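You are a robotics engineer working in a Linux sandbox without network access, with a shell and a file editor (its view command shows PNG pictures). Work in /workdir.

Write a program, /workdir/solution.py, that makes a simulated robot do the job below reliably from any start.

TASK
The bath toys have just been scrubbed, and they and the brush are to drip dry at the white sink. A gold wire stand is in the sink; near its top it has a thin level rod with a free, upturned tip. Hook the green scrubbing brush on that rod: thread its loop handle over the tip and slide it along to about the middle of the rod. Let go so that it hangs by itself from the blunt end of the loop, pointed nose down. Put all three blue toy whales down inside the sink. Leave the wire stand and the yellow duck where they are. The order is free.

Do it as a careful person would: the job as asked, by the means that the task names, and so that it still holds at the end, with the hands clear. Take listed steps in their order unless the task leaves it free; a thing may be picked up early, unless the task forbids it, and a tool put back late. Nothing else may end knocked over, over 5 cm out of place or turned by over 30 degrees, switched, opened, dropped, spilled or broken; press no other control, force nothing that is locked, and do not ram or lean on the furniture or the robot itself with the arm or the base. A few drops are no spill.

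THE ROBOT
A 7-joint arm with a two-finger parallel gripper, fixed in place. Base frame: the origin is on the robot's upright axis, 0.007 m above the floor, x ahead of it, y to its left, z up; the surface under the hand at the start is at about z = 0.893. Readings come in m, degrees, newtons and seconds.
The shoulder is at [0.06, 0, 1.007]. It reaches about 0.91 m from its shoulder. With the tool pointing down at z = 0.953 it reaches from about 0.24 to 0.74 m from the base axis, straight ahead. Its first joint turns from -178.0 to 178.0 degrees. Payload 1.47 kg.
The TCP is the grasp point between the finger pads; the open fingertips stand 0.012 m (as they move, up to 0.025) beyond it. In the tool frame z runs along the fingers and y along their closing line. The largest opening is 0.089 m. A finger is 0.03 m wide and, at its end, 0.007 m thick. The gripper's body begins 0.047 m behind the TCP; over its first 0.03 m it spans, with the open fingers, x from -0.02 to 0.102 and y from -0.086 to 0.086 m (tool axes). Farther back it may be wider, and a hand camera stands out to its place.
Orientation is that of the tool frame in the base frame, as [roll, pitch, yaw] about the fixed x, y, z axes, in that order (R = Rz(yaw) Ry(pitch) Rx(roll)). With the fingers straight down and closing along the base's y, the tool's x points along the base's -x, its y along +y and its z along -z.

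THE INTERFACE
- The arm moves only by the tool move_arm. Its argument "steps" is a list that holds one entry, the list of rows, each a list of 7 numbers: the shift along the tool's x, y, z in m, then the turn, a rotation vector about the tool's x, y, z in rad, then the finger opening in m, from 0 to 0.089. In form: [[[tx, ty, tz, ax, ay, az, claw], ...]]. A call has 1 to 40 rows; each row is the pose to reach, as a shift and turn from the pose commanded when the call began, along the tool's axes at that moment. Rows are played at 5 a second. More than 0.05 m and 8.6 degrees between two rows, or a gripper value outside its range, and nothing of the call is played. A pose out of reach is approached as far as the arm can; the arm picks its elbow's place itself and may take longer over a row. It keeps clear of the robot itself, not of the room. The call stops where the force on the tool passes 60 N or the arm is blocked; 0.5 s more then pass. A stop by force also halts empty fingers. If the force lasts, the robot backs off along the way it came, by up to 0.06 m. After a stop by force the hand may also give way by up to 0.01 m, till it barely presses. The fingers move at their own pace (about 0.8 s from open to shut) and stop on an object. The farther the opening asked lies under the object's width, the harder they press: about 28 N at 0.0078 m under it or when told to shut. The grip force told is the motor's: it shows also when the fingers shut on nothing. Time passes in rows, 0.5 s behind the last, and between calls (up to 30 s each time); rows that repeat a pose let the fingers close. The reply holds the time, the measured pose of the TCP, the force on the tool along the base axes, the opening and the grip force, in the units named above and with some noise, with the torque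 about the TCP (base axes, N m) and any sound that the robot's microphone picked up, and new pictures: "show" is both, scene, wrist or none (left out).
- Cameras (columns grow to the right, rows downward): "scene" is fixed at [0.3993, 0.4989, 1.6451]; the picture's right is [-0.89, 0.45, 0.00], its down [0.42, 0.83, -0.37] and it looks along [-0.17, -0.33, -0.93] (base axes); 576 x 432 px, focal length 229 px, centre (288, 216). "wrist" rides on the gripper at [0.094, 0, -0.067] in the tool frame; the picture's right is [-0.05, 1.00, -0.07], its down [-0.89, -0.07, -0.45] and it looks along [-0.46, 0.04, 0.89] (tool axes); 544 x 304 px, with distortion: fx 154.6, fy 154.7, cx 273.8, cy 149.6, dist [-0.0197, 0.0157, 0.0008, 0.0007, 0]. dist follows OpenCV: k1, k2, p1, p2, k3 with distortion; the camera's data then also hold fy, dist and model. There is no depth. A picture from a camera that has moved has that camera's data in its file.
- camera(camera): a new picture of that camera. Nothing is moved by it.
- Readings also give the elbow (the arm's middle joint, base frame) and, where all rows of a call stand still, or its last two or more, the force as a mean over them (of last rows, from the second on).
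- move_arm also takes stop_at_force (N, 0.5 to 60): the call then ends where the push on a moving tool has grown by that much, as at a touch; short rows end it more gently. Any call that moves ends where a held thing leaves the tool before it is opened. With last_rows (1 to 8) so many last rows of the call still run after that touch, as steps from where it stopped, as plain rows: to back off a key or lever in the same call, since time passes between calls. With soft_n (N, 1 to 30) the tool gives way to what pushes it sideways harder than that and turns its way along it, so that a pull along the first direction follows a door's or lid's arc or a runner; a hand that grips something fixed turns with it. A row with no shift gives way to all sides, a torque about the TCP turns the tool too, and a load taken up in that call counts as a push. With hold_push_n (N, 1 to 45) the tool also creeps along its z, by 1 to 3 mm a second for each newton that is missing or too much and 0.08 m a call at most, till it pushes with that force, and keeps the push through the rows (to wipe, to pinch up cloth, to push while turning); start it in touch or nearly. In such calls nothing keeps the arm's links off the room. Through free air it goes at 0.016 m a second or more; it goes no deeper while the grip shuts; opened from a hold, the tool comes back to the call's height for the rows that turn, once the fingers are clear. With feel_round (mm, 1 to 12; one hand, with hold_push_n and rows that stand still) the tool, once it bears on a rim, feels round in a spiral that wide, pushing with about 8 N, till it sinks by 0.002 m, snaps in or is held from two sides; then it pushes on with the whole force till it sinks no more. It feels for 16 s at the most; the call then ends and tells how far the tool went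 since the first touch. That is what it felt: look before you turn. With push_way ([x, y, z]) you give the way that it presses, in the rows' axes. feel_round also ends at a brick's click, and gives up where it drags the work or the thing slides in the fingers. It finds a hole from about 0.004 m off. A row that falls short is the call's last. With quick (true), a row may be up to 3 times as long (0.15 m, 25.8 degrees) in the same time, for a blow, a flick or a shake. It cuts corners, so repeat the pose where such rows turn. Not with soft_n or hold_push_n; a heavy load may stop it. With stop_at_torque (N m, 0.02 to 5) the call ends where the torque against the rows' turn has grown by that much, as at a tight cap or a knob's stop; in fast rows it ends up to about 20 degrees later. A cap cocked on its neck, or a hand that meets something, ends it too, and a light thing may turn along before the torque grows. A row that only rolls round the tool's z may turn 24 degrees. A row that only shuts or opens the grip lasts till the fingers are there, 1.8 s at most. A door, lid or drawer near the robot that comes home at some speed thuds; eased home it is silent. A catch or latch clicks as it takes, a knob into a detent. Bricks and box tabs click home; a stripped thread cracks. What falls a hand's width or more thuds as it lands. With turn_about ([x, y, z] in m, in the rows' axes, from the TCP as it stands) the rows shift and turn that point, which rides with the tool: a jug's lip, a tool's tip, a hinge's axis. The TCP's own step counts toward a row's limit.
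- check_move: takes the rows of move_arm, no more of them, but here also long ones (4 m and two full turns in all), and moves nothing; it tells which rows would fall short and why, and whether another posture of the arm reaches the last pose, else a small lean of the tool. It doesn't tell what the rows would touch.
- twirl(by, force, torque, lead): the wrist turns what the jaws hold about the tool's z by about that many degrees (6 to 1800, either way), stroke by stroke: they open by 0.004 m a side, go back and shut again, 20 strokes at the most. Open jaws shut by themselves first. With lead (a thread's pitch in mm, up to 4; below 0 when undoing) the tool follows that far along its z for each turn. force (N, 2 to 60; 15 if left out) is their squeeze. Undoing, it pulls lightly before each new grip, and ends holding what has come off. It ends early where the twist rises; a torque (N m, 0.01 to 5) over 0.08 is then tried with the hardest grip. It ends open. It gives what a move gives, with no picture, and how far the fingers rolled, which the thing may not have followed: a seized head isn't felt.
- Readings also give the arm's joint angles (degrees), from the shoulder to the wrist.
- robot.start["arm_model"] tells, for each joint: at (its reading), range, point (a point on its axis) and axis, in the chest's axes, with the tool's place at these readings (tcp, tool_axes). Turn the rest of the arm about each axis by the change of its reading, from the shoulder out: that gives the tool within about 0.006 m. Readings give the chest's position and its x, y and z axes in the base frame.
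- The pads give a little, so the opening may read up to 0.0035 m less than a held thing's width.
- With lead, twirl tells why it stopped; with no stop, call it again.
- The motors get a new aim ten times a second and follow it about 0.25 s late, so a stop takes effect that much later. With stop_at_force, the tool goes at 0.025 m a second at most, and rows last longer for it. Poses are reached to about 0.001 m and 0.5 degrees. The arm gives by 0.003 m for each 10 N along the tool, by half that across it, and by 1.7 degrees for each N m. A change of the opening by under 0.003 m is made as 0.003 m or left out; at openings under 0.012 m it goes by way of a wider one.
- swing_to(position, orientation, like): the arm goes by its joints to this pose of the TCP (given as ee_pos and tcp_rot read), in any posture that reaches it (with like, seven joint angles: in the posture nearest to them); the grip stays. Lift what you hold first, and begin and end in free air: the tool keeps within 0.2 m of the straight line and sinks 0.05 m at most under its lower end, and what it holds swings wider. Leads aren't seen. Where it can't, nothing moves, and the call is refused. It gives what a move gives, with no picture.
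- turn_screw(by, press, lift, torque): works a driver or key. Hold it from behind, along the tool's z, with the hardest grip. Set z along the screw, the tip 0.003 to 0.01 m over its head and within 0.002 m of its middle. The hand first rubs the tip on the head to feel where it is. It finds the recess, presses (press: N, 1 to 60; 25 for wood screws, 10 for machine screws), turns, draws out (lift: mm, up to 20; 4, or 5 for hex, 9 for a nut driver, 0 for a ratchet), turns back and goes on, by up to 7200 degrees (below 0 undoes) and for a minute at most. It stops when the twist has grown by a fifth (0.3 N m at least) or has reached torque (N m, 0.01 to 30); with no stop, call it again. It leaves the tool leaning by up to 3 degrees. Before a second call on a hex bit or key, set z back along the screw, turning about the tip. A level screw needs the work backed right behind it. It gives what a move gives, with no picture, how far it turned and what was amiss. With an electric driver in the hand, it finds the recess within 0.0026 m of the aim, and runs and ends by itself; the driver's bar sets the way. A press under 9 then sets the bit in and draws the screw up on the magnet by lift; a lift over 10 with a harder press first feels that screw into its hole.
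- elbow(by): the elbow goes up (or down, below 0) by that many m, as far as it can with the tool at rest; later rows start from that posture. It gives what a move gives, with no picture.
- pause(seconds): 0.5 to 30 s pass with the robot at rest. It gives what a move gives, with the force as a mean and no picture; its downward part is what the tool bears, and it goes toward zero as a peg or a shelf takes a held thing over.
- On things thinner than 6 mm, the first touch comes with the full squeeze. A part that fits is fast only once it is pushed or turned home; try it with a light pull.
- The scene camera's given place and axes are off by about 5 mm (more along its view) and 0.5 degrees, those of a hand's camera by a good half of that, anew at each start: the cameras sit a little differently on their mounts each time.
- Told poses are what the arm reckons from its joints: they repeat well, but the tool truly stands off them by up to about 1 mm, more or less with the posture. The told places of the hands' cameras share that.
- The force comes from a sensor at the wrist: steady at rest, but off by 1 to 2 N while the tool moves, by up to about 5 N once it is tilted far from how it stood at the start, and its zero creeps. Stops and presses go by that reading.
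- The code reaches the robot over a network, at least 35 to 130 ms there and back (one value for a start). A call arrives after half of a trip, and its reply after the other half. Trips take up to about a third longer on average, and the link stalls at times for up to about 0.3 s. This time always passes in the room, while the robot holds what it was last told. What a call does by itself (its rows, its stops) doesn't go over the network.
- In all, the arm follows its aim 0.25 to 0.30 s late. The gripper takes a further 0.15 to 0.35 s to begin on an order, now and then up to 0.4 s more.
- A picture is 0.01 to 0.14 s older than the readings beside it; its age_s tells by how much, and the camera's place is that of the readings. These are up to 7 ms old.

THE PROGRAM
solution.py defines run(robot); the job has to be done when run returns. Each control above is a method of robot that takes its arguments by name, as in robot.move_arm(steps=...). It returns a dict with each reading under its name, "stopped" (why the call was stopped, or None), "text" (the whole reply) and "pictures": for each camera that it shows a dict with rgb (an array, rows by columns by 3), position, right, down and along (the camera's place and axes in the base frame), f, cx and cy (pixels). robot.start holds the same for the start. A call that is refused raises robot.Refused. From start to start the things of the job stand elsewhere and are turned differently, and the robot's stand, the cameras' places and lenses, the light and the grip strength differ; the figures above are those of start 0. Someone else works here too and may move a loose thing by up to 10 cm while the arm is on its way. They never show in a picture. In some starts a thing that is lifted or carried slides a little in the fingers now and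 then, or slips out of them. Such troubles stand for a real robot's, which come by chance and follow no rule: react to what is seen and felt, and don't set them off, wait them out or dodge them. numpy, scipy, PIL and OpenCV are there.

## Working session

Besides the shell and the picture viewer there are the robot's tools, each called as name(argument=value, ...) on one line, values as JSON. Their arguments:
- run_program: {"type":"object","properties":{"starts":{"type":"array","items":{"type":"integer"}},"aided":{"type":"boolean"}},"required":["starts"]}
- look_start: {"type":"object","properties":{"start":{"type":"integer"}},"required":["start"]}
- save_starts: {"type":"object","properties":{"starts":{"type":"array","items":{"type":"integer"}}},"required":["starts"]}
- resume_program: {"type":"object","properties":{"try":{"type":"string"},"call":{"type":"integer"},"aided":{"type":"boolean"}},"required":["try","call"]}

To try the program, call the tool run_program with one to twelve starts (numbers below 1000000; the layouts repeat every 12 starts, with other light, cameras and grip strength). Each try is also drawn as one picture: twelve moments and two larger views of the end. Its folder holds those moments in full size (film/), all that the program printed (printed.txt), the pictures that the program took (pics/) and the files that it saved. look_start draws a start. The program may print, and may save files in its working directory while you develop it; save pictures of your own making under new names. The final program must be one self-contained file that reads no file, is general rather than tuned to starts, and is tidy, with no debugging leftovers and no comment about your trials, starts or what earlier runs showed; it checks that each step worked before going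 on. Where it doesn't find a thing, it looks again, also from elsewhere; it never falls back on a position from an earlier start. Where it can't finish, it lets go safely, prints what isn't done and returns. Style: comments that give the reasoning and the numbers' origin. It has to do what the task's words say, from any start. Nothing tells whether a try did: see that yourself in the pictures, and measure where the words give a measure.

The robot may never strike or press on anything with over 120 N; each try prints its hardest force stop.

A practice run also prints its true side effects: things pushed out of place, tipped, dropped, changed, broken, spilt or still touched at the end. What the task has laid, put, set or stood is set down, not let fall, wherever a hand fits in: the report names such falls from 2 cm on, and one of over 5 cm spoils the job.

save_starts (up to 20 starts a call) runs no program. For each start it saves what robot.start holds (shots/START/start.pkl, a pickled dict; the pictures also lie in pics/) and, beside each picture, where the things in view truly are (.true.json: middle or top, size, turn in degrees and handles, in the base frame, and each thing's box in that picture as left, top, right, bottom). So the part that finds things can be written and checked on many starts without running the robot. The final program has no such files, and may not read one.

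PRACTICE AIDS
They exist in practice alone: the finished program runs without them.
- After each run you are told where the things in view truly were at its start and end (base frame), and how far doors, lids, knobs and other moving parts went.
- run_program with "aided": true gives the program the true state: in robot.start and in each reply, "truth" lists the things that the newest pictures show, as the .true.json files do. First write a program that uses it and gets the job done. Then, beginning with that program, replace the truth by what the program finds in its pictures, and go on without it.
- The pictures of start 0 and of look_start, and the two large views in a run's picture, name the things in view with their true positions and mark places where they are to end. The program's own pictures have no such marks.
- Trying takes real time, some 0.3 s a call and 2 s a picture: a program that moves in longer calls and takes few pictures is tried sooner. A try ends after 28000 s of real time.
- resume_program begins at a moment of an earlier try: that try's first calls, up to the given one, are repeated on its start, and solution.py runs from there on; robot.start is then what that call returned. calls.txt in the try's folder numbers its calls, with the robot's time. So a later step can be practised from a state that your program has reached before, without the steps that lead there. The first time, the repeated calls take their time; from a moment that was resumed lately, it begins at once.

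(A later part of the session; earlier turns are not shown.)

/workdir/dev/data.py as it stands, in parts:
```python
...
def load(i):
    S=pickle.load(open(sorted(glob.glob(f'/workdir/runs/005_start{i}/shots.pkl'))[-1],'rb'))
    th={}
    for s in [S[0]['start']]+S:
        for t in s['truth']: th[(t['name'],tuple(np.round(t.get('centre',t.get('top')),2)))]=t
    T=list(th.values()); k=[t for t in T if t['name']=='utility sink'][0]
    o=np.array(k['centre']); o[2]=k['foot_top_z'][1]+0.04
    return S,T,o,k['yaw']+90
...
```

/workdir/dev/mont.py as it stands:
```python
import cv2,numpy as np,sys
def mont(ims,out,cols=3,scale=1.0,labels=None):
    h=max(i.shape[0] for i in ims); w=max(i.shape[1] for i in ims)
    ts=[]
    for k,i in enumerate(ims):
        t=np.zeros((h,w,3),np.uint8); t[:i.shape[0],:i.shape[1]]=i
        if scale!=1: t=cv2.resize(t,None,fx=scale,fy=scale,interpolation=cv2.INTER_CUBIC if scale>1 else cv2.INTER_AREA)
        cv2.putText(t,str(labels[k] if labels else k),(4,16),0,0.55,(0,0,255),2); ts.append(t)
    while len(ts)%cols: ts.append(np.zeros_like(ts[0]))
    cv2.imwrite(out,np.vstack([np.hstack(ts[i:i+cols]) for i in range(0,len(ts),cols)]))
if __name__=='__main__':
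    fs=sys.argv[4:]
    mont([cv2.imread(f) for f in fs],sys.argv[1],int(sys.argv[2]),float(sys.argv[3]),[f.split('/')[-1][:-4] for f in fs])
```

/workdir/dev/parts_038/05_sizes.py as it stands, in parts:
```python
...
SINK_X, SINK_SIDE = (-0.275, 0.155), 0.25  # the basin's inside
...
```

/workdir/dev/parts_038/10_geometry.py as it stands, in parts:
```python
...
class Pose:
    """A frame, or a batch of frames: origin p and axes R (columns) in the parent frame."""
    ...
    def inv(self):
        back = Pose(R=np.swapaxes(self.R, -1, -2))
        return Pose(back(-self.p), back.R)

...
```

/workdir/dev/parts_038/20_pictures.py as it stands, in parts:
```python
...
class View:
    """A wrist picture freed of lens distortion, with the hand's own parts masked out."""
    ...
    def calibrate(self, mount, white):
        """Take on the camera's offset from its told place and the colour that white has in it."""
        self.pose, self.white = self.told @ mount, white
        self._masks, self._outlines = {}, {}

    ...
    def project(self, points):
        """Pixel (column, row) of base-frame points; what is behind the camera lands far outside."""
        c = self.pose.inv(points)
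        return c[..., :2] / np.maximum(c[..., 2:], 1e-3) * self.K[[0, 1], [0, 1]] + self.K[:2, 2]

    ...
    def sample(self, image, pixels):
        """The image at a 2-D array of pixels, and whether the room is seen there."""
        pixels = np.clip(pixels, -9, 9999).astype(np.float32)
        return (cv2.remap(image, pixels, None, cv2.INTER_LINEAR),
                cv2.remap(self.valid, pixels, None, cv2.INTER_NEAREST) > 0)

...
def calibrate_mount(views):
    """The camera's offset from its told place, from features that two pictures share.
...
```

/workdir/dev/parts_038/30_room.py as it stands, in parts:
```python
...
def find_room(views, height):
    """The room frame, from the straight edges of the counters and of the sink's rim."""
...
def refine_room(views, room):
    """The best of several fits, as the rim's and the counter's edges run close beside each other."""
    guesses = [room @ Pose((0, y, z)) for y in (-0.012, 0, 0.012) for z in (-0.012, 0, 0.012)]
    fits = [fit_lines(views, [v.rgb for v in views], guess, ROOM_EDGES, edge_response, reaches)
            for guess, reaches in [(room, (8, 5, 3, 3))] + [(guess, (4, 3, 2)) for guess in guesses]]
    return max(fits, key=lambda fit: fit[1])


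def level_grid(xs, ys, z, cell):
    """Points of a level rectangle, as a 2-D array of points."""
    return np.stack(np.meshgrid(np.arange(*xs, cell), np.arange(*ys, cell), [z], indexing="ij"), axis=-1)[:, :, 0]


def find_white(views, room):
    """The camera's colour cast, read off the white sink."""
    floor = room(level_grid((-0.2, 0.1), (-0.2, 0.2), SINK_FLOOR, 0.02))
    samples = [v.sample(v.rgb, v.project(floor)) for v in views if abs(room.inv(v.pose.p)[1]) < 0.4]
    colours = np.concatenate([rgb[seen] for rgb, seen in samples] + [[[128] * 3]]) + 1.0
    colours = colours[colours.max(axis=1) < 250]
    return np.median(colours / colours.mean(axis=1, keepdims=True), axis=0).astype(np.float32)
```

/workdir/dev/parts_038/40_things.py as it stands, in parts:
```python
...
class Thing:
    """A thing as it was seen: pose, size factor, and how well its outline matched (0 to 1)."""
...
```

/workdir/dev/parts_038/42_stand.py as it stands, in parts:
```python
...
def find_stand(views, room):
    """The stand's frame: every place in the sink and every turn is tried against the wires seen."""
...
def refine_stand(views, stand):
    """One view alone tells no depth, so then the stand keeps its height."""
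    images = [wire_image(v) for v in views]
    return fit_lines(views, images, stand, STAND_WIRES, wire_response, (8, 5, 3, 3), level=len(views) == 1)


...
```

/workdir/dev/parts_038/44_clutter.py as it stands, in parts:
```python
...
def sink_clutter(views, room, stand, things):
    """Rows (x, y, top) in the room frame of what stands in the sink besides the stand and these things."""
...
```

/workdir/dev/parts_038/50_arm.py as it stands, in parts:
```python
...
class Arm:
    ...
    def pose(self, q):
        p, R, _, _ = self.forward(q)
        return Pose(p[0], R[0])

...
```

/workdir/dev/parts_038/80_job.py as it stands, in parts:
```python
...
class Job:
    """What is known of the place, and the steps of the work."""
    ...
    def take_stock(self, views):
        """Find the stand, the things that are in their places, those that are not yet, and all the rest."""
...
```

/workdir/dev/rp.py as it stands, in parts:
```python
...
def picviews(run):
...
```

```bash
cd /workdir && ls runs/038_start143/pics | grep wrist.png | tr '\n' ' ' | cut -c1-2800; echo; cat runs/038_start143/pics/004_wrist.json; echo; cat dev/rp.py; cat dev/pics.py
```

```text
000_wrist.png 001_wrist.png 004_wrist.png 007_wrist.png 009_wrist.png 011_wrist.png 014_wrist.png 016_wrist.png 018_wrist.png 021_wrist.png 023_wrist.png 025_wrist.png 028_wrist.png 030_wrist.png 032_wrist.png 034_wrist.png 037_wrist.png 039_wrist.png 041_wrist.png 046_wrist.png 049_wrist.png 051_wrist.png 053_wrist.png 063_wrist.png 066_wrist.png 068_wrist.png 070_wrist.png 072_wrist.png 075_wrist.png 078_wrist.png 080_wrist.png 082_wrist.png 084_wrist.png 087_wrist.png 089_wrist.png 091_wrist.png 096_wrist.png 099_wrist.png 101_wrist.png 103_wrist.png 114_wrist.png 117_wrist.png 119_wrist.png 121_wrist.png 123_wrist.png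 125_wrist.png 128_wrist.png 130_wrist.png 132_wrist.png 134_wrist.png 136_wrist.png 138_wrist.png 141_wrist.png 146_wrist.png 148_wrist.png 150_wrist.png 152_wrist.png 155_wrist.png 157_wrist.png 159_wrist.png 161_wrist.png 164_wrist.png 166_wrist.png 168_wrist.png 170_wrist.png 172_wrist.png 177_wrist.png 179_wrist.png 181_wrist.png 183_wrist.png 195_wrist.png 202_wrist.png 204_wrist.png 206_wrist.png 208_wrist.png 220_wrist.png 228_wrist.png 230_wrist.png 232_wrist.png 234_wrist.png 263_wrist.png 265_wrist.png 268_wrist.png 270_wrist.png 272_wrist.png 274_wrist.png 276_wrist.png 278_wrist.png 280_wrist.png 282_wrist.png 284_wrist.png 286_wrist.png 288_wrist.png 293_wrist.png 295_wrist.png 297_wrist.png 299_wrist.png 302_wrist.png 304_wrist.png 306_wrist.png 308_wrist.png 310_wrist.png 312_wrist.png 314_wrist.png 316_wrist.png 318_wrist.png 323_wrist.png 325_wrist.png 327_wrist.png 329_wrist.png 341_wrist.png 346_wrist.png 348_wrist.png 350_wrist.png 352_wrist.png 355_wrist.png 357_wrist.png 359_wrist.png 361_wrist.png 363_wrist.png 365_wrist.png 367_wrist.png 369_wrist.png 371_wrist.png 376_wrist.png 378_wrist.png 380_wrist.png 382_wrist.png 384_wrist.png 386_wrist.png 388_wrist.png 390_wrist.png 392_wrist.png 394_wrist.png 396_wrist.png 398_wrist.png 400_wrist.png 405_wrist.png 407_wrist.png 409_wrist.png 411_wrist.png 413_wrist.png 415_wrist.png 417_wrist.png 419_wrist.png 421_wrist.png 423_wrist.png 425_wrist.png 427_wrist.png 429_wrist.png 434_wrist.png 436_wrist.png 438_wrist.png 440_wrist.png 442_wrist.png 444_wrist.png 446_wrist.png 448_wrist.png 450_wrist.png 452_wrist.png 454_wrist.png 456_wrist.png 458_wrist.png 463_wrist.png 465_wrist.png 467_wrist.png 469_wrist.png 471_wrist.png 473_wrist.png 475_wrist.png 477_wrist.png 479_wrist.png 481_wrist.png 483_wrist.png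 485_wrist.png 487_wrist.png 492_wrist.png 494_wrist.png 496_wrist.png 498_wrist.png 500_wrist.png 502_wrist.png 504_wrist.png 506_wrist.png 508_wrist.png 510_wrist.png 512_wrist.png 514_wrist.png 516_wrist.png 

{"position": [0.1792, 0.2203, 1.3724], "right": [-0.9606, 0.2749, 0.0399], "down": [0.2487, 0.7872, 0.5643], "along": [0.1238, 0.5521, -0.8245], "f": 176.4, "cx": 275.5, "cy": 158.3, "fy": 176.0, "dist": [-0.0583, 0.0332, 0.0024, -0.0009, 0], "model": "radial", "age_s": 0.048}
# views of a plain run from its pics/*.json (no calls.pkl): list of View
import sys,glob,json,cv2,numpy as np;import solution as so
def picviews(run):
    F=sorted(glob.glob(f'/workdir/runs/{run}/pics/*_wrist.png'));V=[]
    camR=np.array([[-0.05,1,-0.07],[-0.89,-0.07,-0.45],[-0.46,0.04,0.89]]).T;cam=so.Pose((0.094,0,-0.067),so.Rotation.from_matrix(camR).as_matrix())
    for f in F[1:]:
        p=json.load(open(f[:-3]+'json'));p['rgb']=cv2.imread(f)[:,:,::-1].copy()
        told=so.Pose(p['position'],np.column_stack([p[k] for k in('right','down','along')]));V.append(so.View(p,told@cam.inv,0.089,so.Pose(),np.ones(3,np.float32)))
    S=V[1:18];m=so.calibrate_mount(S);room=so.find_room(S,0.9);w=so.find_white(S,room)
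    for v in V:v.calibrate(m,w)
    return V,so.refine_room(S,room)[0]
# pics.py RUN cols scale n n n: wrist pictures of those calls
import sys,pickle;sys.path[:0]=['dev']
from mont import mont
from rl import runlog
s,L=runlog(sys.argv[1]);N=list(map(int,sys.argv[4:]))
mont([L[n-1][2]['pictures']['wrist']['rgb'][:,:,::-1] for n in N],'v/m.png',int(sys.argv[2]),float(sys.argv[3]),N)
```

```bash
cd /workdir && python3 - <<'E'
import sys;sys.path[:0]=['dev']
import cv2
from mont import mont
N=[14,41,141,170,195,220,263,288]
mont([cv2.imread(f'runs/038_start143/pics/{n:03d}_wrist.png') for n in N],'v/m.png',2,1.5,N)
E
```

```text
(no output)
```

View /workdir/v/m.png

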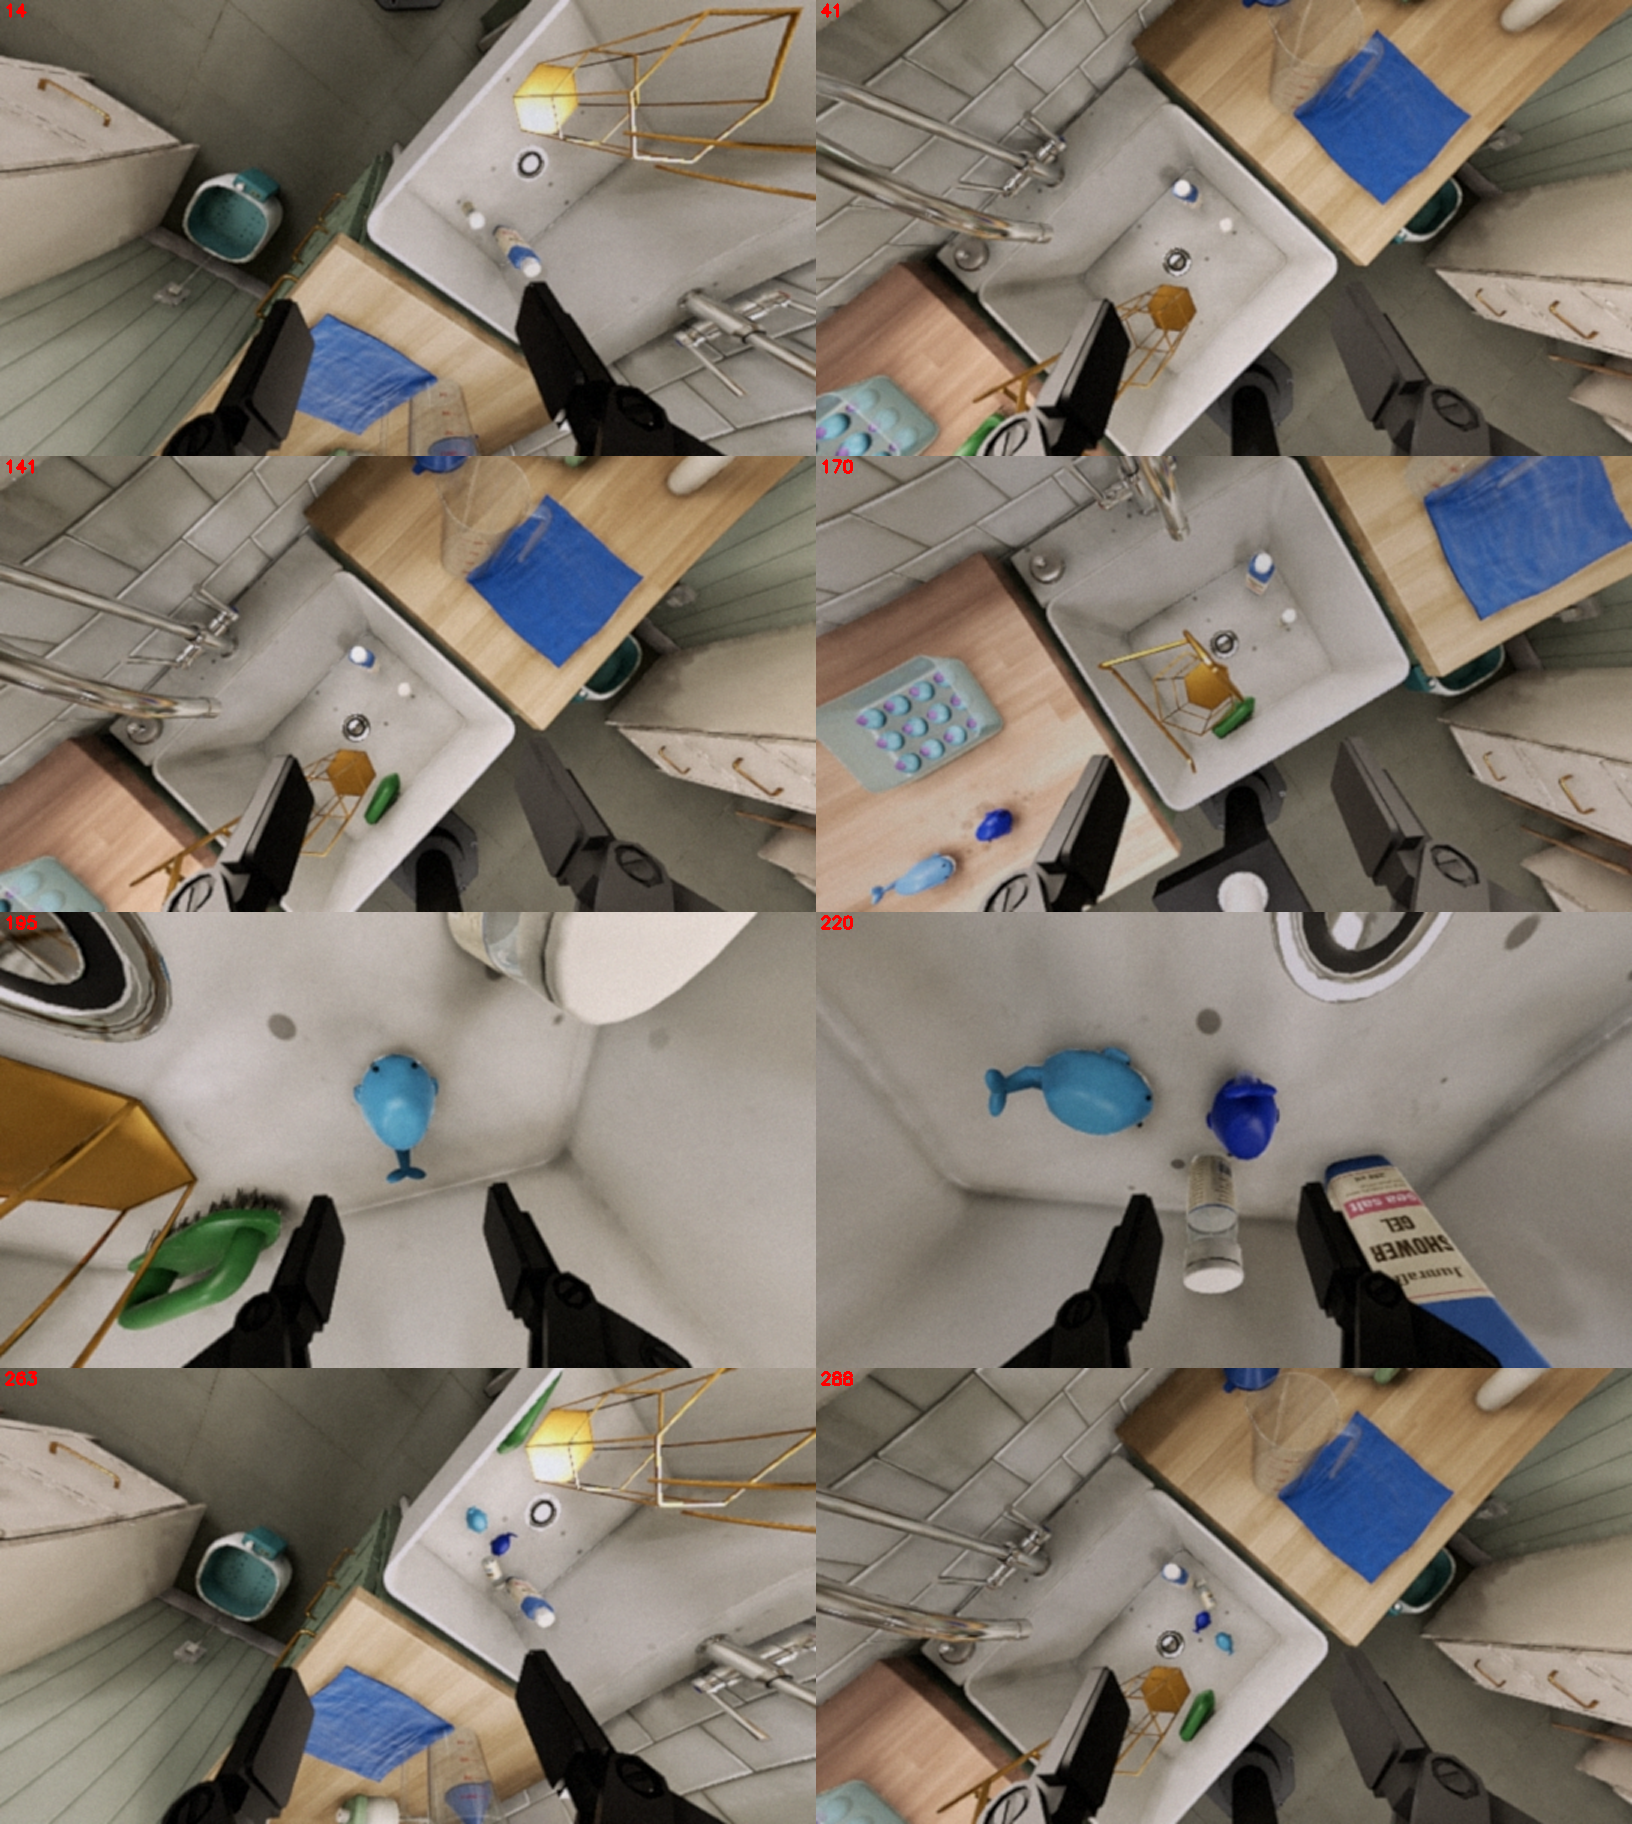

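```bash
cd /workdir && cat > dev/t_sink143.py <<'E'
import sys;sys.path[:0]=['.','dev']
import numpy as np,cv2,glob,pickle,solution as so
from rp import picviews
from mont import mont
V,room=picviews('038_start143')
F=[int(f.split('/')[-1][:3]) for f in sorted(glob.glob('runs/038_start143/pics/*_wrist.png'))][1:]
out=[]
for lo,hi in((4,41),(63,91),(114,141),(146,172)):
    S=[v for v,n in zip(V,F) if lo<=n<=hi]
    j=so.Job.__new__(so.Job);j.room=room;j.done=[];j.bathed=0;j.take_stock(S)
    c=j.clutter[j.clutter[:,1]<so.SINK_SIDE]
    im=np.zeros((150,170),np.uint8);im[((c[:,0]-so.SINK_X[0])/.003+.5).astype(int),((c[:,1]+.25)/.003+.5).astype(int)]=np.clip((c[:,2]-so.SINK_FLOOR)*1000,0,255)
    from scipy import ndimage
    l,n=ndimage.label(im>0)
    print(lo,[(t.kind.name,room.inv(t.pose.p).round(3),round(t.match,2)) for t in j.waiting])
    for k in range(1,n+1):print('   blob',(np.argwhere(l==k).mean(0)*.003+[so.SINK_X[0],-.25]).round(3),(l==k).sum(),im[l==k].max())
E
python3 dev/t_sink143.py; ls shots | wc -l; ls dev; ls runs | wc -l
```

```text
4 [('brush', array([-0.065,  0.406, -0.001]), np.float64(0.89)), ('whale', array([-0.143,  0.675,  0.02 ]), np.float64(0.88)), ('whale', array([-0.131,  0.536,  0.02 ]), np.float64(0.88)), ('whale', array([-0.263,  0.555,  0.019]), np.float64(0.86))]
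   blob [-0.068 -0.187] 70 125
   blob [ 0.101 -0.193] 1169 230
   blob [0.144 0.171] 412 65
63 [('brush', array([-0.07 ,  0.451, -0.001]), np.float64(0.83)), ('whale', array([-0.13 ,  0.536,  0.019]), np.float64(0.89)), ('whale', array([-0.143,  0.674,  0.02 ]), np.float64(0.88)), ('whale', array([-0.263,  0.556,  0.019]), np.float64(0.86))]
   blob [-0.064 -0.188] 58 125
   blob [ 0.102 -0.195] 1198 225
   blob [0.142 0.237] 80 60
   blob [0.146 0.107] 125 39
   blob [0.146 0.152] 54 34
114 [('brush', array([-0.236,  0.086, -0.35 ]), np.float64(0.73)), ('whale', array([-0.13 ,  0.536,  0.019]), np.float64(0.88)), ('whale', array([-0.143,  0.674,  0.02 ]), np.float64(0.87)), ('whale', array([-0.262,  0.556,  0.02 ]), np.float64(0.82))]
   blob [-0.062 -0.19 ] 47 120
   blob [ 0.098 -0.191] 1089 225
   blob [0.144 0.167] 434 65
146 [('brush', array([-0.239,  0.089, -0.35 ]), np.float64(0.82)), ('whale', array([-0.263,  0.556,  0.019]), np.float64(0.9)), ('whale', array([-0.13 ,  0.536,  0.02 ]), np.float64(0.89)), ('whale', array([-0.144,  0.674,  0.02 ]), np.float64(0.88))]
   blob [ 0.102 -0.191] 1075 240
   blob [0.143 0.172] 459 80
28
base.py
build.sh
cam.py
data.py
debug_tail.py
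depth_tail.py
ed.py
good_012_dbg.py
kin.py
mk_close.py
mont.py
offset_tail.py
parts
parts_016
parts_017
parts_018
parts_023
parts_038
pics.py
rl.py
rp.py
show.py
sink_tail.py
slid_tail.py
smoke.py
solution_018.py
solution_023.py
solution_038.py
stats.py
t_arm.py
t_carve.py
t_col.py
t_find.py
t_glare.py
t_hang.py
t_hull.py
t_plan.py
t_room.py
t_seq.py
t_sink.py
t_sink143.py
t_slid.py
t_slid2.py
t_stand.py
t_stand2.py
t_stand3.py
t_stereo.py
t_things.py
t_thread.py
t_turn.py
t_turn2.py
topple_tail.py
tr.py
world.py
135
```

```bash
cd /workdir && ls runs && nproc && free -g | head -2 && df -h /workdir /tmp | cat && cat dev/rl.py dev/world.py dev/t_sink.py dev/mont.py dev/ed.py dev/build.sh 2>/dev/null; ls dev/parts; ls shots | tr '\n' ' '
```

```text
003_start6
004_start19
005_start0
005_start1
005_start10
005_start11
005_start2
005_start3
005_start4
005_start5
005_start6
005_start7
005_start8
005_start9
006_start6
007_start6
008_start0
009_start6
010_start0
010_start1
010_start2
010_start3
010_start4
010_start6
011_start1
011_start6
012_start12
012_start13
012_start14
012_start15
012_start16
012_start17
012_start18
012_start19
012_start20
012_start21
012_start22
012_start23
013_start22
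013_start34
014_start34
015_start22
016_start24
016_start25
016_start26
016_start27
016_start28
016_start29
016_start30
016_start31
016_start32
016_start33
016_start34
016_start35
017_start100
017_start101
017_start102
017_start103
017_start104
017_start105
017_start106
017_start107
017_start108
017_start109
017_start110
017_start111
018_start112
018_start113
018_start114
018_start115
018_start116
018_start117
018_start118
018_start119
018_start120
018_start121
018_start122
018_start123
019_start112
020_start36
020_start37
020_start38
020_start39
020_start43
020_start47
021_start41
021_start42
021_start44
022_start44
023_start124
023_start125
023_start126
023_start127
023_start128
023_start129
023_start130
023_start131
023_start132
023_start133
023_start134
023_start135
024_start124
025_start124
026_start112
026_start124
026_start128
026_start32
027_start124
028_start124
029_start112
030_start128
031_start32
032_start20
033_start128
034_start112
035_start40
035_start45
035_start48
036_start45
037_start49
037_start50
037_start54
037_start56
038_start136
038_start137
038_start138
038_start139
038_start140
038_start141
038_start142
038_start143
038_start144
038_start145
038_start146
038_start147
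2
               total        used        free      shared  buff/cache   available
Mem:               3           0           3           0           0           3
Filesystem      Size  Used Avail Use% Mounted on
/dev/vda        252G  5.0G   77G   7% /
/dev/vda        252G  5.0G   77G   7% /
import pickle,glob,cv2
def runlog(run):
    s,L=pickle.load(open(f'/workdir/runs/{run}/calls.pkl','rb'));F=iter(sorted(glob.glob(f'/workdir/runs/{run}/pics/*_wrist.png'))[-sum(not isinstance(r,str) and 'wrist' in r['pictures'] for _,_,r in L):])
    for name,kw,r in L:
        if not isinstance(r,str) and 'wrist' in r['pictures']: r['pictures']['wrist']['rgb']=cv2.imread(next(F))[:,:,::-1].copy()
    return s,L
def runviews(run,first=0,last=9999,mount=None,white=None):
    """{call number: View}"""
    import solution as so,numpy as np
    s,L=runlog(run);V={};rd=dict(s)
    for n,(name,kw,r) in enumerate(L,1):
        if isinstance(r,str):continue
        rd.update(r)
        if name=='camera' and first<=n<=last:
            V[n]=so.View(r['pictures']['wrist'],so.Pose(rd['ee_pos'],so.Rotation.from_euler('xyz',rd['tcp_rot'],degrees=True).as_matrix()),rd['gripper_width'],mount or so.Pose(),np.ones(3,np.float32) if white is None else white);V[n].truth=r.get('truth',[]);V[n].width=rd['gripper_width']
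    return s,V
def trueroom(s):
    import solution as so
    k=[t for t in s['truth'] if t['name']=='utility sink'][0]
    return so.Pose((*k['centre'][:2],k['foot_top_z'][1]+0.04),so.turn('z',(k['yaw']+90)*so.DEG))
def calibrated(run):
    import solution as so
    s,V=runviews(run);S=list(V.values())[1:18];m=so.calibrate_mount(S);room=so.find_room(S,0.9);w=so.find_white(S,room)
    for v in V.values():v.calibrate(m,w)
    return s,V,S,so.refine_room(S,room)[0]
# world(run) -> Job after the first survey, replayed offline (cached)
import sys,os,pickle;sys.path[:0]=['/workdir/dev','/workdir']
import solution as so,numpy as np;from rl import *
class Replay:
    class Refused(Exception):pass
    def __init__(s,run): s.start,s.L=runlog(run);s.n=0
    def __getattr__(s,name):
        if name.startswith('__'):raise AttributeError
        def f(**k):
            n,kw,r=s.L[s.n];s.n+=1;assert n==name,(n,name,s.n)
            if isinstance(r,str):raise s.Refused(r)
            return r
        return f
def world(run,fresh=False):
    f=f'/tmp/w_{run}.pkl'
    if fresh or not os.path.exists(f):
        j=so.Job(Replay(run));j.survey();j.hand.robot=None;j.hand.reading.pop('pictures');pickle.dump(j,open(f,'wb'))
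    j=pickle.load(open(f,'rb'))
    for t in j.waiting+j.done:t.kind=so.WHALES if t.kind.name=='whale' else so.BRUSHES
    return j
import sys,time,os;sys.path[:0]=['dev','.']
from data import *;from mont import mont
from solution import *
W=pickle.load(open('/tmp/worlds.pkl','rb'));rng=np.random.default_rng(0);ims=[]
D=lambda q:np.degrees(q).round().astype(int)
i=int(sys.argv[1]);s,cam,room,st,F,C=W[i];arm=Arm(s,cam);print(room.inv(st.p),yawof((room.inv@st).R))
P=Planner(arm,room,C,[placed(st,STAND)],rng);hand=arm.hand(0.06);big=hand[hand[:,3]>0.012]
def ev(x):
    T=Pose(room(np.c_[x[:,:2],np.full(len(x),-0.318)]),tool_down(x[:,2],0,0,0)).nudged(0,np.c_[x[:,3:5],0*x[:,0]])
    q,ok=arm.solve(T.p,T.R,arm.seeds(T.p,T.R,x[:,5]));c,r=arm.bulk(q,big);g=P.distance(c)-r
    return np.where(ok,g.min(1),-1),q,g,T,c,r
for X,Y in((-.22,-.1),(-.22,0),(-.1,-.1),(-.22,.2),(0.03,.15)):
    sg=np.array([.03,.03,2,.3,.3,.8]);x=rng.normal([X,Y,0,0,0,0],sg,(1500,6))
    for k in range(9):
        v,q,g,T,c,r=ev(x);o=np.argsort(-v)[:25];b=o[0];x=np.vstack([x[o],np.repeat(x[o],20,0)+rng.normal(0,sg*0.4*0.72**k,(500,6))])
    print(X,Y,'gap %.3f'%v[b],room.inv(T.p[b]),room.R.T@T.R[b,:,2],D(q[b]),(g[b]*1000).astype(int)[:21])
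    im=np.zeros((450,450,3),np.uint8);px=lambda p:(int((0.55-p[1])*500),int((0.25-p[0])*500))
    for B in FURNITURE[[0,1,3,4,5,6]]:cv2.rectangle(im,px(B[:,0]),px(B[:,1]),(90,90,90),-1)
    for p in placed(room.inv@st,STAND):cv2.circle(im,px(p),int(p[3]*500),(0,200,255),1)
    for p,a in zip(room.inv(c[b]),r):cv2.circle(im,px(p),int(a*500),(0,255,0) if p[2]-a>-0.04 else (0,0,255),1)
    ims.append(im)
mont(ims,'v/m.png',3,1)
import cv2,numpy as np,sys
def mont(ims,out,cols=3,scale=1.0,labels=None):
    h=max(i.shape[0] for i in ims); w=max(i.shape[1] for i in ims)
    ts=[]
    for k,i in enumerate(ims):
        t=np.zeros((h,w,3),np.uint8); t[:i.shape[0],:i.shape[1]]=i
        if scale!=1: t=cv2.resize(t,None,fx=scale,fy=scale,interpolation=cv2.INTER_CUBIC if scale>1 else cv2.INTER_AREA)
        cv2.putText(t,str(labels[k] if labels else k),(4,16),0,0.55,(0,0,255),2); ts.append(t)
    while len(ts)%cols: ts.append(np.zeros_like(ts[0]))
    cv2.imwrite(out,np.vstack([np.hstack(ts[i:i+cols]) for i in range(0,len(ts),cols)]))
if __name__=='__main__':
    fs=sys.argv[4:]
    mont([cv2.imread(f) for f in fs],sys.argv[1],int(sys.argv[2]),float(sys.argv[3]),[f.split('/')[-1][:-4] for f in fs])
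def sub(p,*pairs):
    p='/workdir/dev/parts/'+p;s=open(p).read()
    for a,b in zip(pairs[::2],pairs[1::2]):
        assert s.count(a)==1,(p,a,s.count(a));s=s.replace(a,b)
    open(p,'w').write(s)
def between(p,a,b,new):
    p='/workdir/dev/parts/'+p;s=open(p).read();i=s.index(a);j=s.index(b,i) if b else len(s)
    open(p,'w').write(s[:i]+new+s[j:])
cd /workdir; python3 - <<'P'
import glob
open('solution.py','w').write('\n\n\n'.join(open(f).read().strip('\n') for f in sorted(glob.glob('dev/parts/*.py')))+'\n')
P
if [ -n "$1" ]; then cat dev/debug_tail.py >> solution.py; fi; if [ -n "$2" ]; then cat dev/$2_tail.py >> solution.py; fi
00_head.py
05_sizes.py
10_geometry.py
12_shapes.py
20_pictures.py
30_room.py
40_things.py
42_stand.py
44_clutter.py
50_arm.py
60_planning.py
70_hand.py
80_job.py
0 1 10 11 12 13 14 15 16 17 18 19 2 20 21 22 23 24 28 3 31 34 4 5 6 7 8 9 
```

```bash
cd /workdir && mkdir -p cache && cat > dev/mk_sinks.py <<'E'
# cache/RUN.pkl = (views of first survey over the sink, room, stand)
import sys,os;sys.path[:0]=['.','dev']
import numpy as np,glob,pickle,json,cv2,solution as so
cv2.setNumThreads(1)
camR=np.array([[-0.05,1,-0.07],[-0.89,-0.07,-0.45],[-0.46,0.04,0.89]]).T;cam=so.Pose((0.094,0,-0.067),so.Rotation.from_matrix(camR).as_matrix())
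runs=sorted(r.split('/')[-1] for p in('012','016','017','018','023','038') for r in glob.glob(f'runs/{p}_*'))
for run in runs[int(sys.argv[1])::2]:
    if os.path.exists(f'cache/{run}.pkl'):continue
    S=[]
    for f in sorted(glob.glob(f'runs/{run}/pics/*_wrist.png'))[2:19]:
        p=json.load(open(f[:-3]+'json'));p['rgb']=cv2.imread(f)[:,:,::-1].copy()
        told=so.Pose(p['position'],np.column_stack([p[k] for k in('right','down','along')]));S.append(so.View(p,told@cam.inv,0.089,so.Pose(),np.ones(3,np.float32)))
    m=so.calibrate_mount(S);room=so.find_room(S,0.9);w=so.find_white(S,room)
    for v in S:v.calibrate(m,w)
    room=so.refine_room(S,room)[0]
    O=[v for v in S if abs(room.inv(v.pose.p)[1])<0.5]
    stand,share=so.refine_stand(O,so.find_stand(O,room))
    pickle.dump((O,room,stand),open(f'cache/{run}.pkl','wb'))
E
export OMP_NUM_THREADS=1 OPENBLAS_NUM_THREADS=1; (python3 dev/mk_sinks.py 0 & python3 dev/mk_sinks.py 1; wait); ls cache | wc -l
cat > dev/t_sinks.py <<'E'
# blobs of sink_clutter for every cached run; montage of runs given as a slice
import sys;sys.path[:0]=['.','dev']
import numpy as np,cv2,glob,pickle,solution as so
from scipy import ndimage
from mont import mont
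def image(c):
    im=np.zeros((150,170),np.uint8);im[((c[:,0]-so.SINK_X[0])/.003+.5).astype(int),((c[:,1]+.25)/.003+.5).astype(int)]=np.clip((c[:,2]-so.SINK_FLOOR)*1000,0,255);return im
def blobs(c):
    im=image(c);l,n=ndimage.label(im>0)
    return [(*(np.argwhere(l==k).mean(0)*.003+[so.SINK_X[0],-.25]).round(2).tolist(),int((l==k).sum()),int(im[l==k].max())) for k in range(1,n+1)]
def tile(O,room,c,size=260):
    v=min(O,key=lambda v:np.linalg.norm(room.inv(v.pose.p)[:2]-[-0.2,0]))
    g=so.level_grid((-0.36,0.36),(-0.36,0.36),so.SINK_FLOOR,0.72/size)[:size,:size]+[0.03,0,0];im=v.sample(v.rgb,v.project(room(g)))[0][:,:,::-1].copy()
    eye=room.inv(v.pose.p);m=np.zeros((size,size),np.uint8)
    for s in np.linspace(0,1,30):
        p=c.copy();p[:,2]=so.SINK_FLOOR+s*(c[:,2]-so.SINK_FLOOR);q=eye+(p-eye)*((so.SINK_FLOOR-eye[2])/(p[:,2]-eye[2]))[:,None]
        ij=np.clip(((q-g[0,0])[:,:2]/(0.72/size)+.5).astype(int),0,size-1);m[ij[:,0],ij[:,1]]=1
    cv2.drawContours(im,cv2.findContours(cv2.dilate(m,np.ones((3,3))),cv2.RETR_EXTERNAL,cv2.CHAIN_APPROX_NONE)[0],-1,(0,0,255),1)
    return im
if __name__=='__main__':
    F=sorted(glob.glob('cache/0*.pkl'),key=lambda f:(int(f.split('start')[1][:-4])%12,f))
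    F=eval('F'+sys.argv[1]);T=[]
    for f in F:
        O,room,stand=pickle.load(open(f,'rb'));c=so.sink_clutter(O,room,stand,[]);T.append(tile(O,room,c))
    mont(T,'v/m.png',6,1,[f.split('start')[1][:-4] for f in F])
E
python3 dev/t_sinks.py '[:36]'
```

```text
72
```

View /workdir/v/m.png

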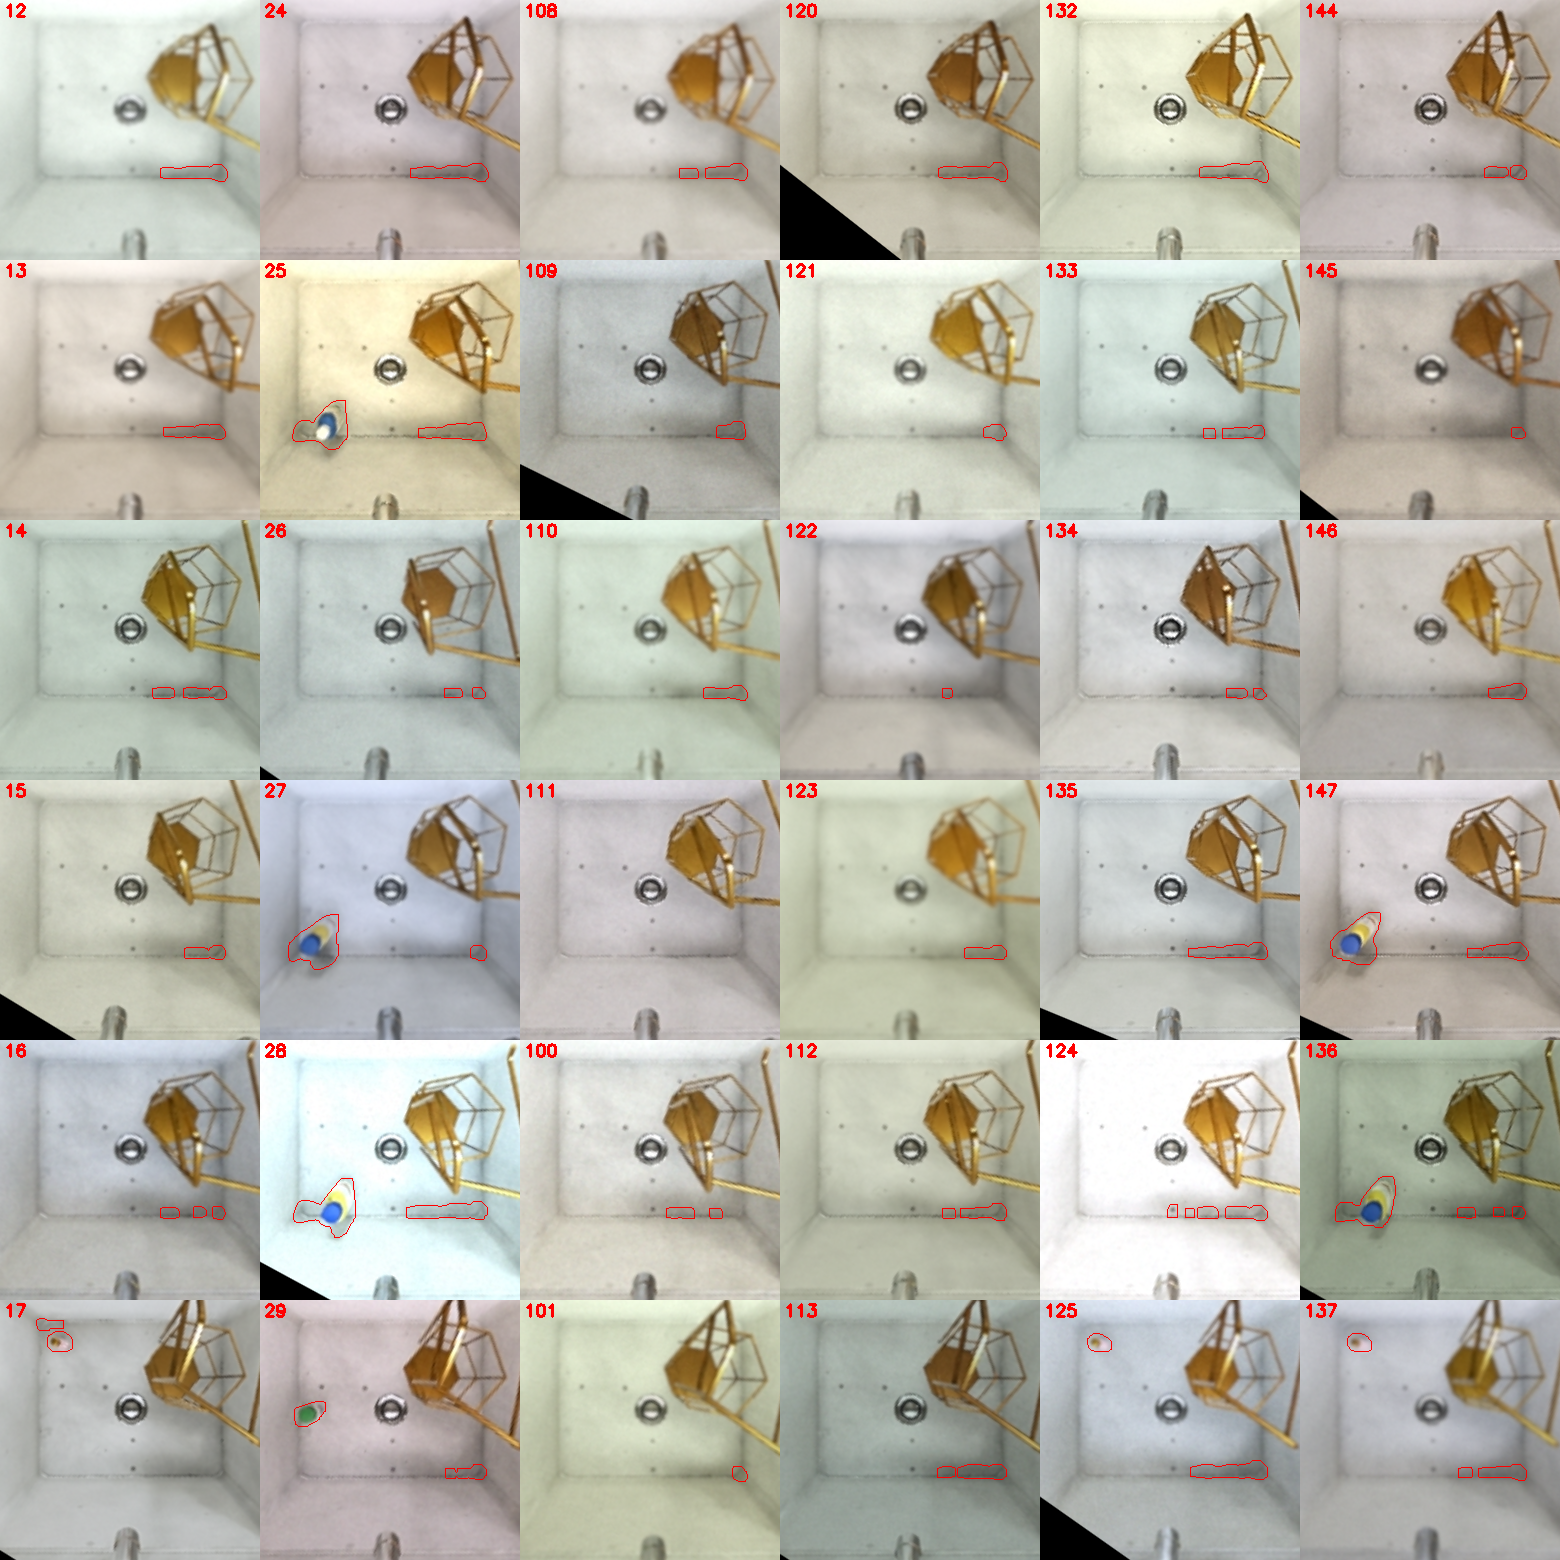

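```bash
cd /workdir && python3 dev/t_sinks.py '[36:]'
```

```text
(no output)
```

View /workdir/v/m.png

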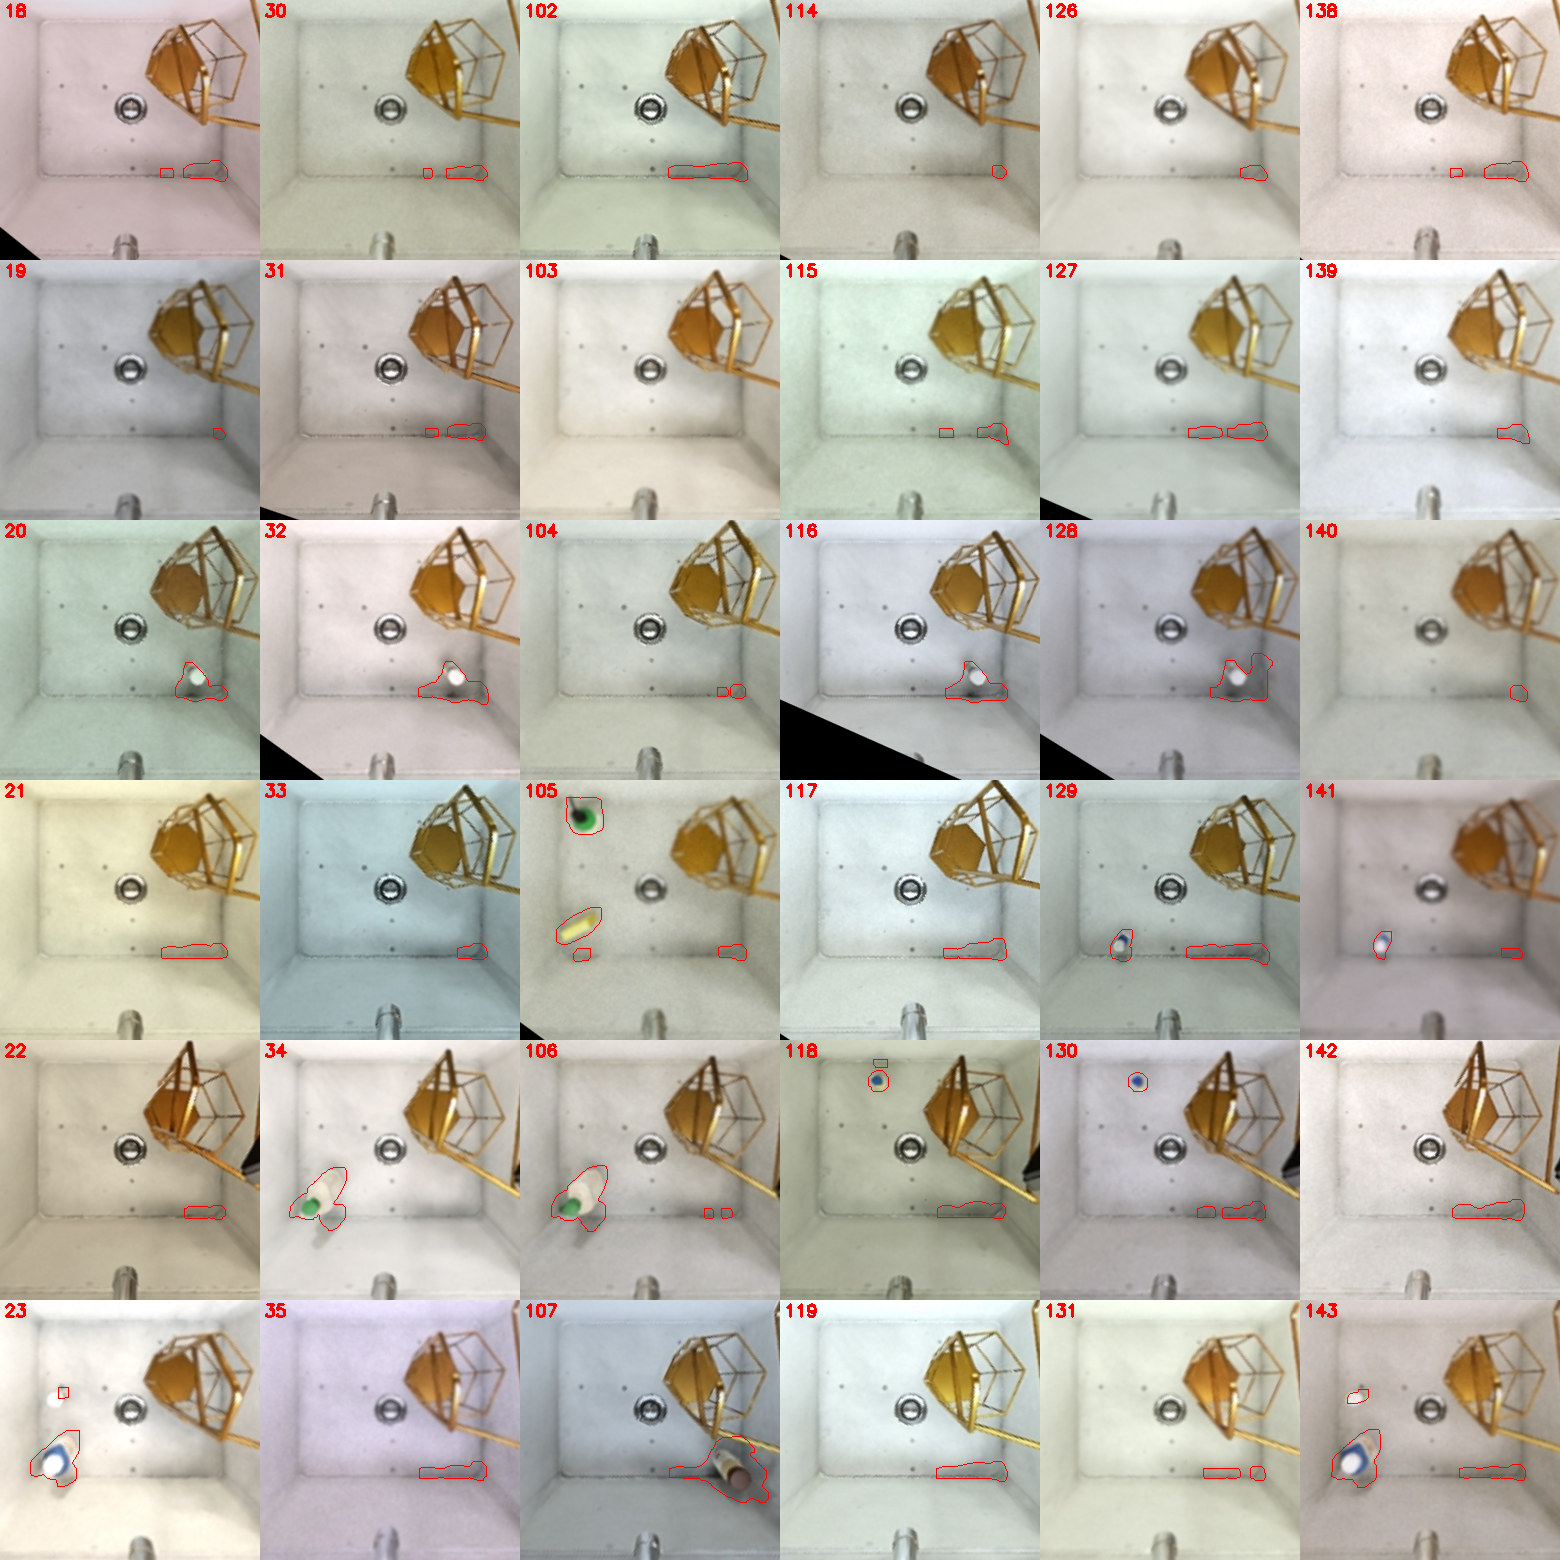

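```bash
cd /workdir && cat > dev/mk_hard.py <<'E'
import sys;sys.path[:0]=['.','dev']
import numpy as np,glob,pickle,solution as so
from rp import picviews
H=[]
V,room=picviews('038_start143')
F=[int(f.split('/')[-1][:3]) for f in sorted(glob.glob('runs/038_start143/pics/*_wrist.png'))][1:]
sets=[([v for v,n in zip(V,F) if lo<=n<=hi],room) for lo,hi in((4,41),(63,91),(114,141),(146,172))]
V,room=picviews('012_start23');sets+=[(V[1:18],room),(V[-13:],room)]
for S,room in sets:
    j=so.Job.__new__(so.Job);j.room=room;j.done=[];j.bathed=0;j.take_stock(S)
    for v in S:v._masks,v._outlines={},{}
    H.append((S,room,j.stand,[(t.kind.name,t.pose,t.scale) for t in j.done+j.waiting]))
pickle.dump(H,open('cache/hard.pkl','wb'))
E
python3 dev/mk_hard.py; cat > dev/t_hard.py <<'E'
import sys;sys.path[:0]=['.','dev']
import numpy as np,cv2,pickle,solution as so
from mont import mont
def hard():
    K={k.name:k for k in(so.WHALES,so.BRUSHES,so.FALLEN)}
    return [([v for v in S if abs(room.inv(v.pose.p)[1])<0.5],room,stand,[so.Thing(K[n],p,s) for n,p,s in T]) for S,room,stand,T in pickle.load(open('cache/hard.pkl','rb'))]
if __name__=='__main__':
    T=[]
    for k in(3,4):
        O,room,stand,things=hard()[k]
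        for v in O[:7]:
            c=v.project(room((-0.066,-0.188,so.SINK_FLOOR+.06))).astype(int);im=np.pad(v.rgb,((30,30),(30,30),(0,0)))[max(c[1],0):c[1]+60,max(c[0],0):c[0]+60,::-1]
            T.append(im if im.size else np.zeros((60,60,3),np.uint8))
        while len(T)%7:T.append(np.zeros((60,60,3),np.uint8))
        print([room.inv(v.pose.p).round(2).tolist() for v in O])
    mont(T,'v/m.png',7,3.5)
E
python3 dev/t_hard.py
```

```text
[[-0.32, -0.09, 0.31], [-0.32, 0.09, 0.45], [-0.32, 0.28, 0.45], [-0.34, 0.47, 0.45], [-0.11, 0.35, 0.47], [-0.11, 0.19, 0.47], [-0.12, 0.04, 0.47], [-0.13, -0.12, 0.47]]
[[-0.4, 0.42, 0.47], [-0.38, 0.24, 0.47], [-0.47, 0.1, 0.47], [-0.34, -0.11, 0.37], [-0.32, 0.03, 0.43], [-0.32, 0.21, 0.44], [-0.33, 0.41, 0.44], [-0.11, 0.46, 0.46], [-0.11, 0.3, 0.46], [-0.11, 0.14, 0.46], [-0.12, -0.01, 0.46], [-0.12, -0.16, 0.46]]
```

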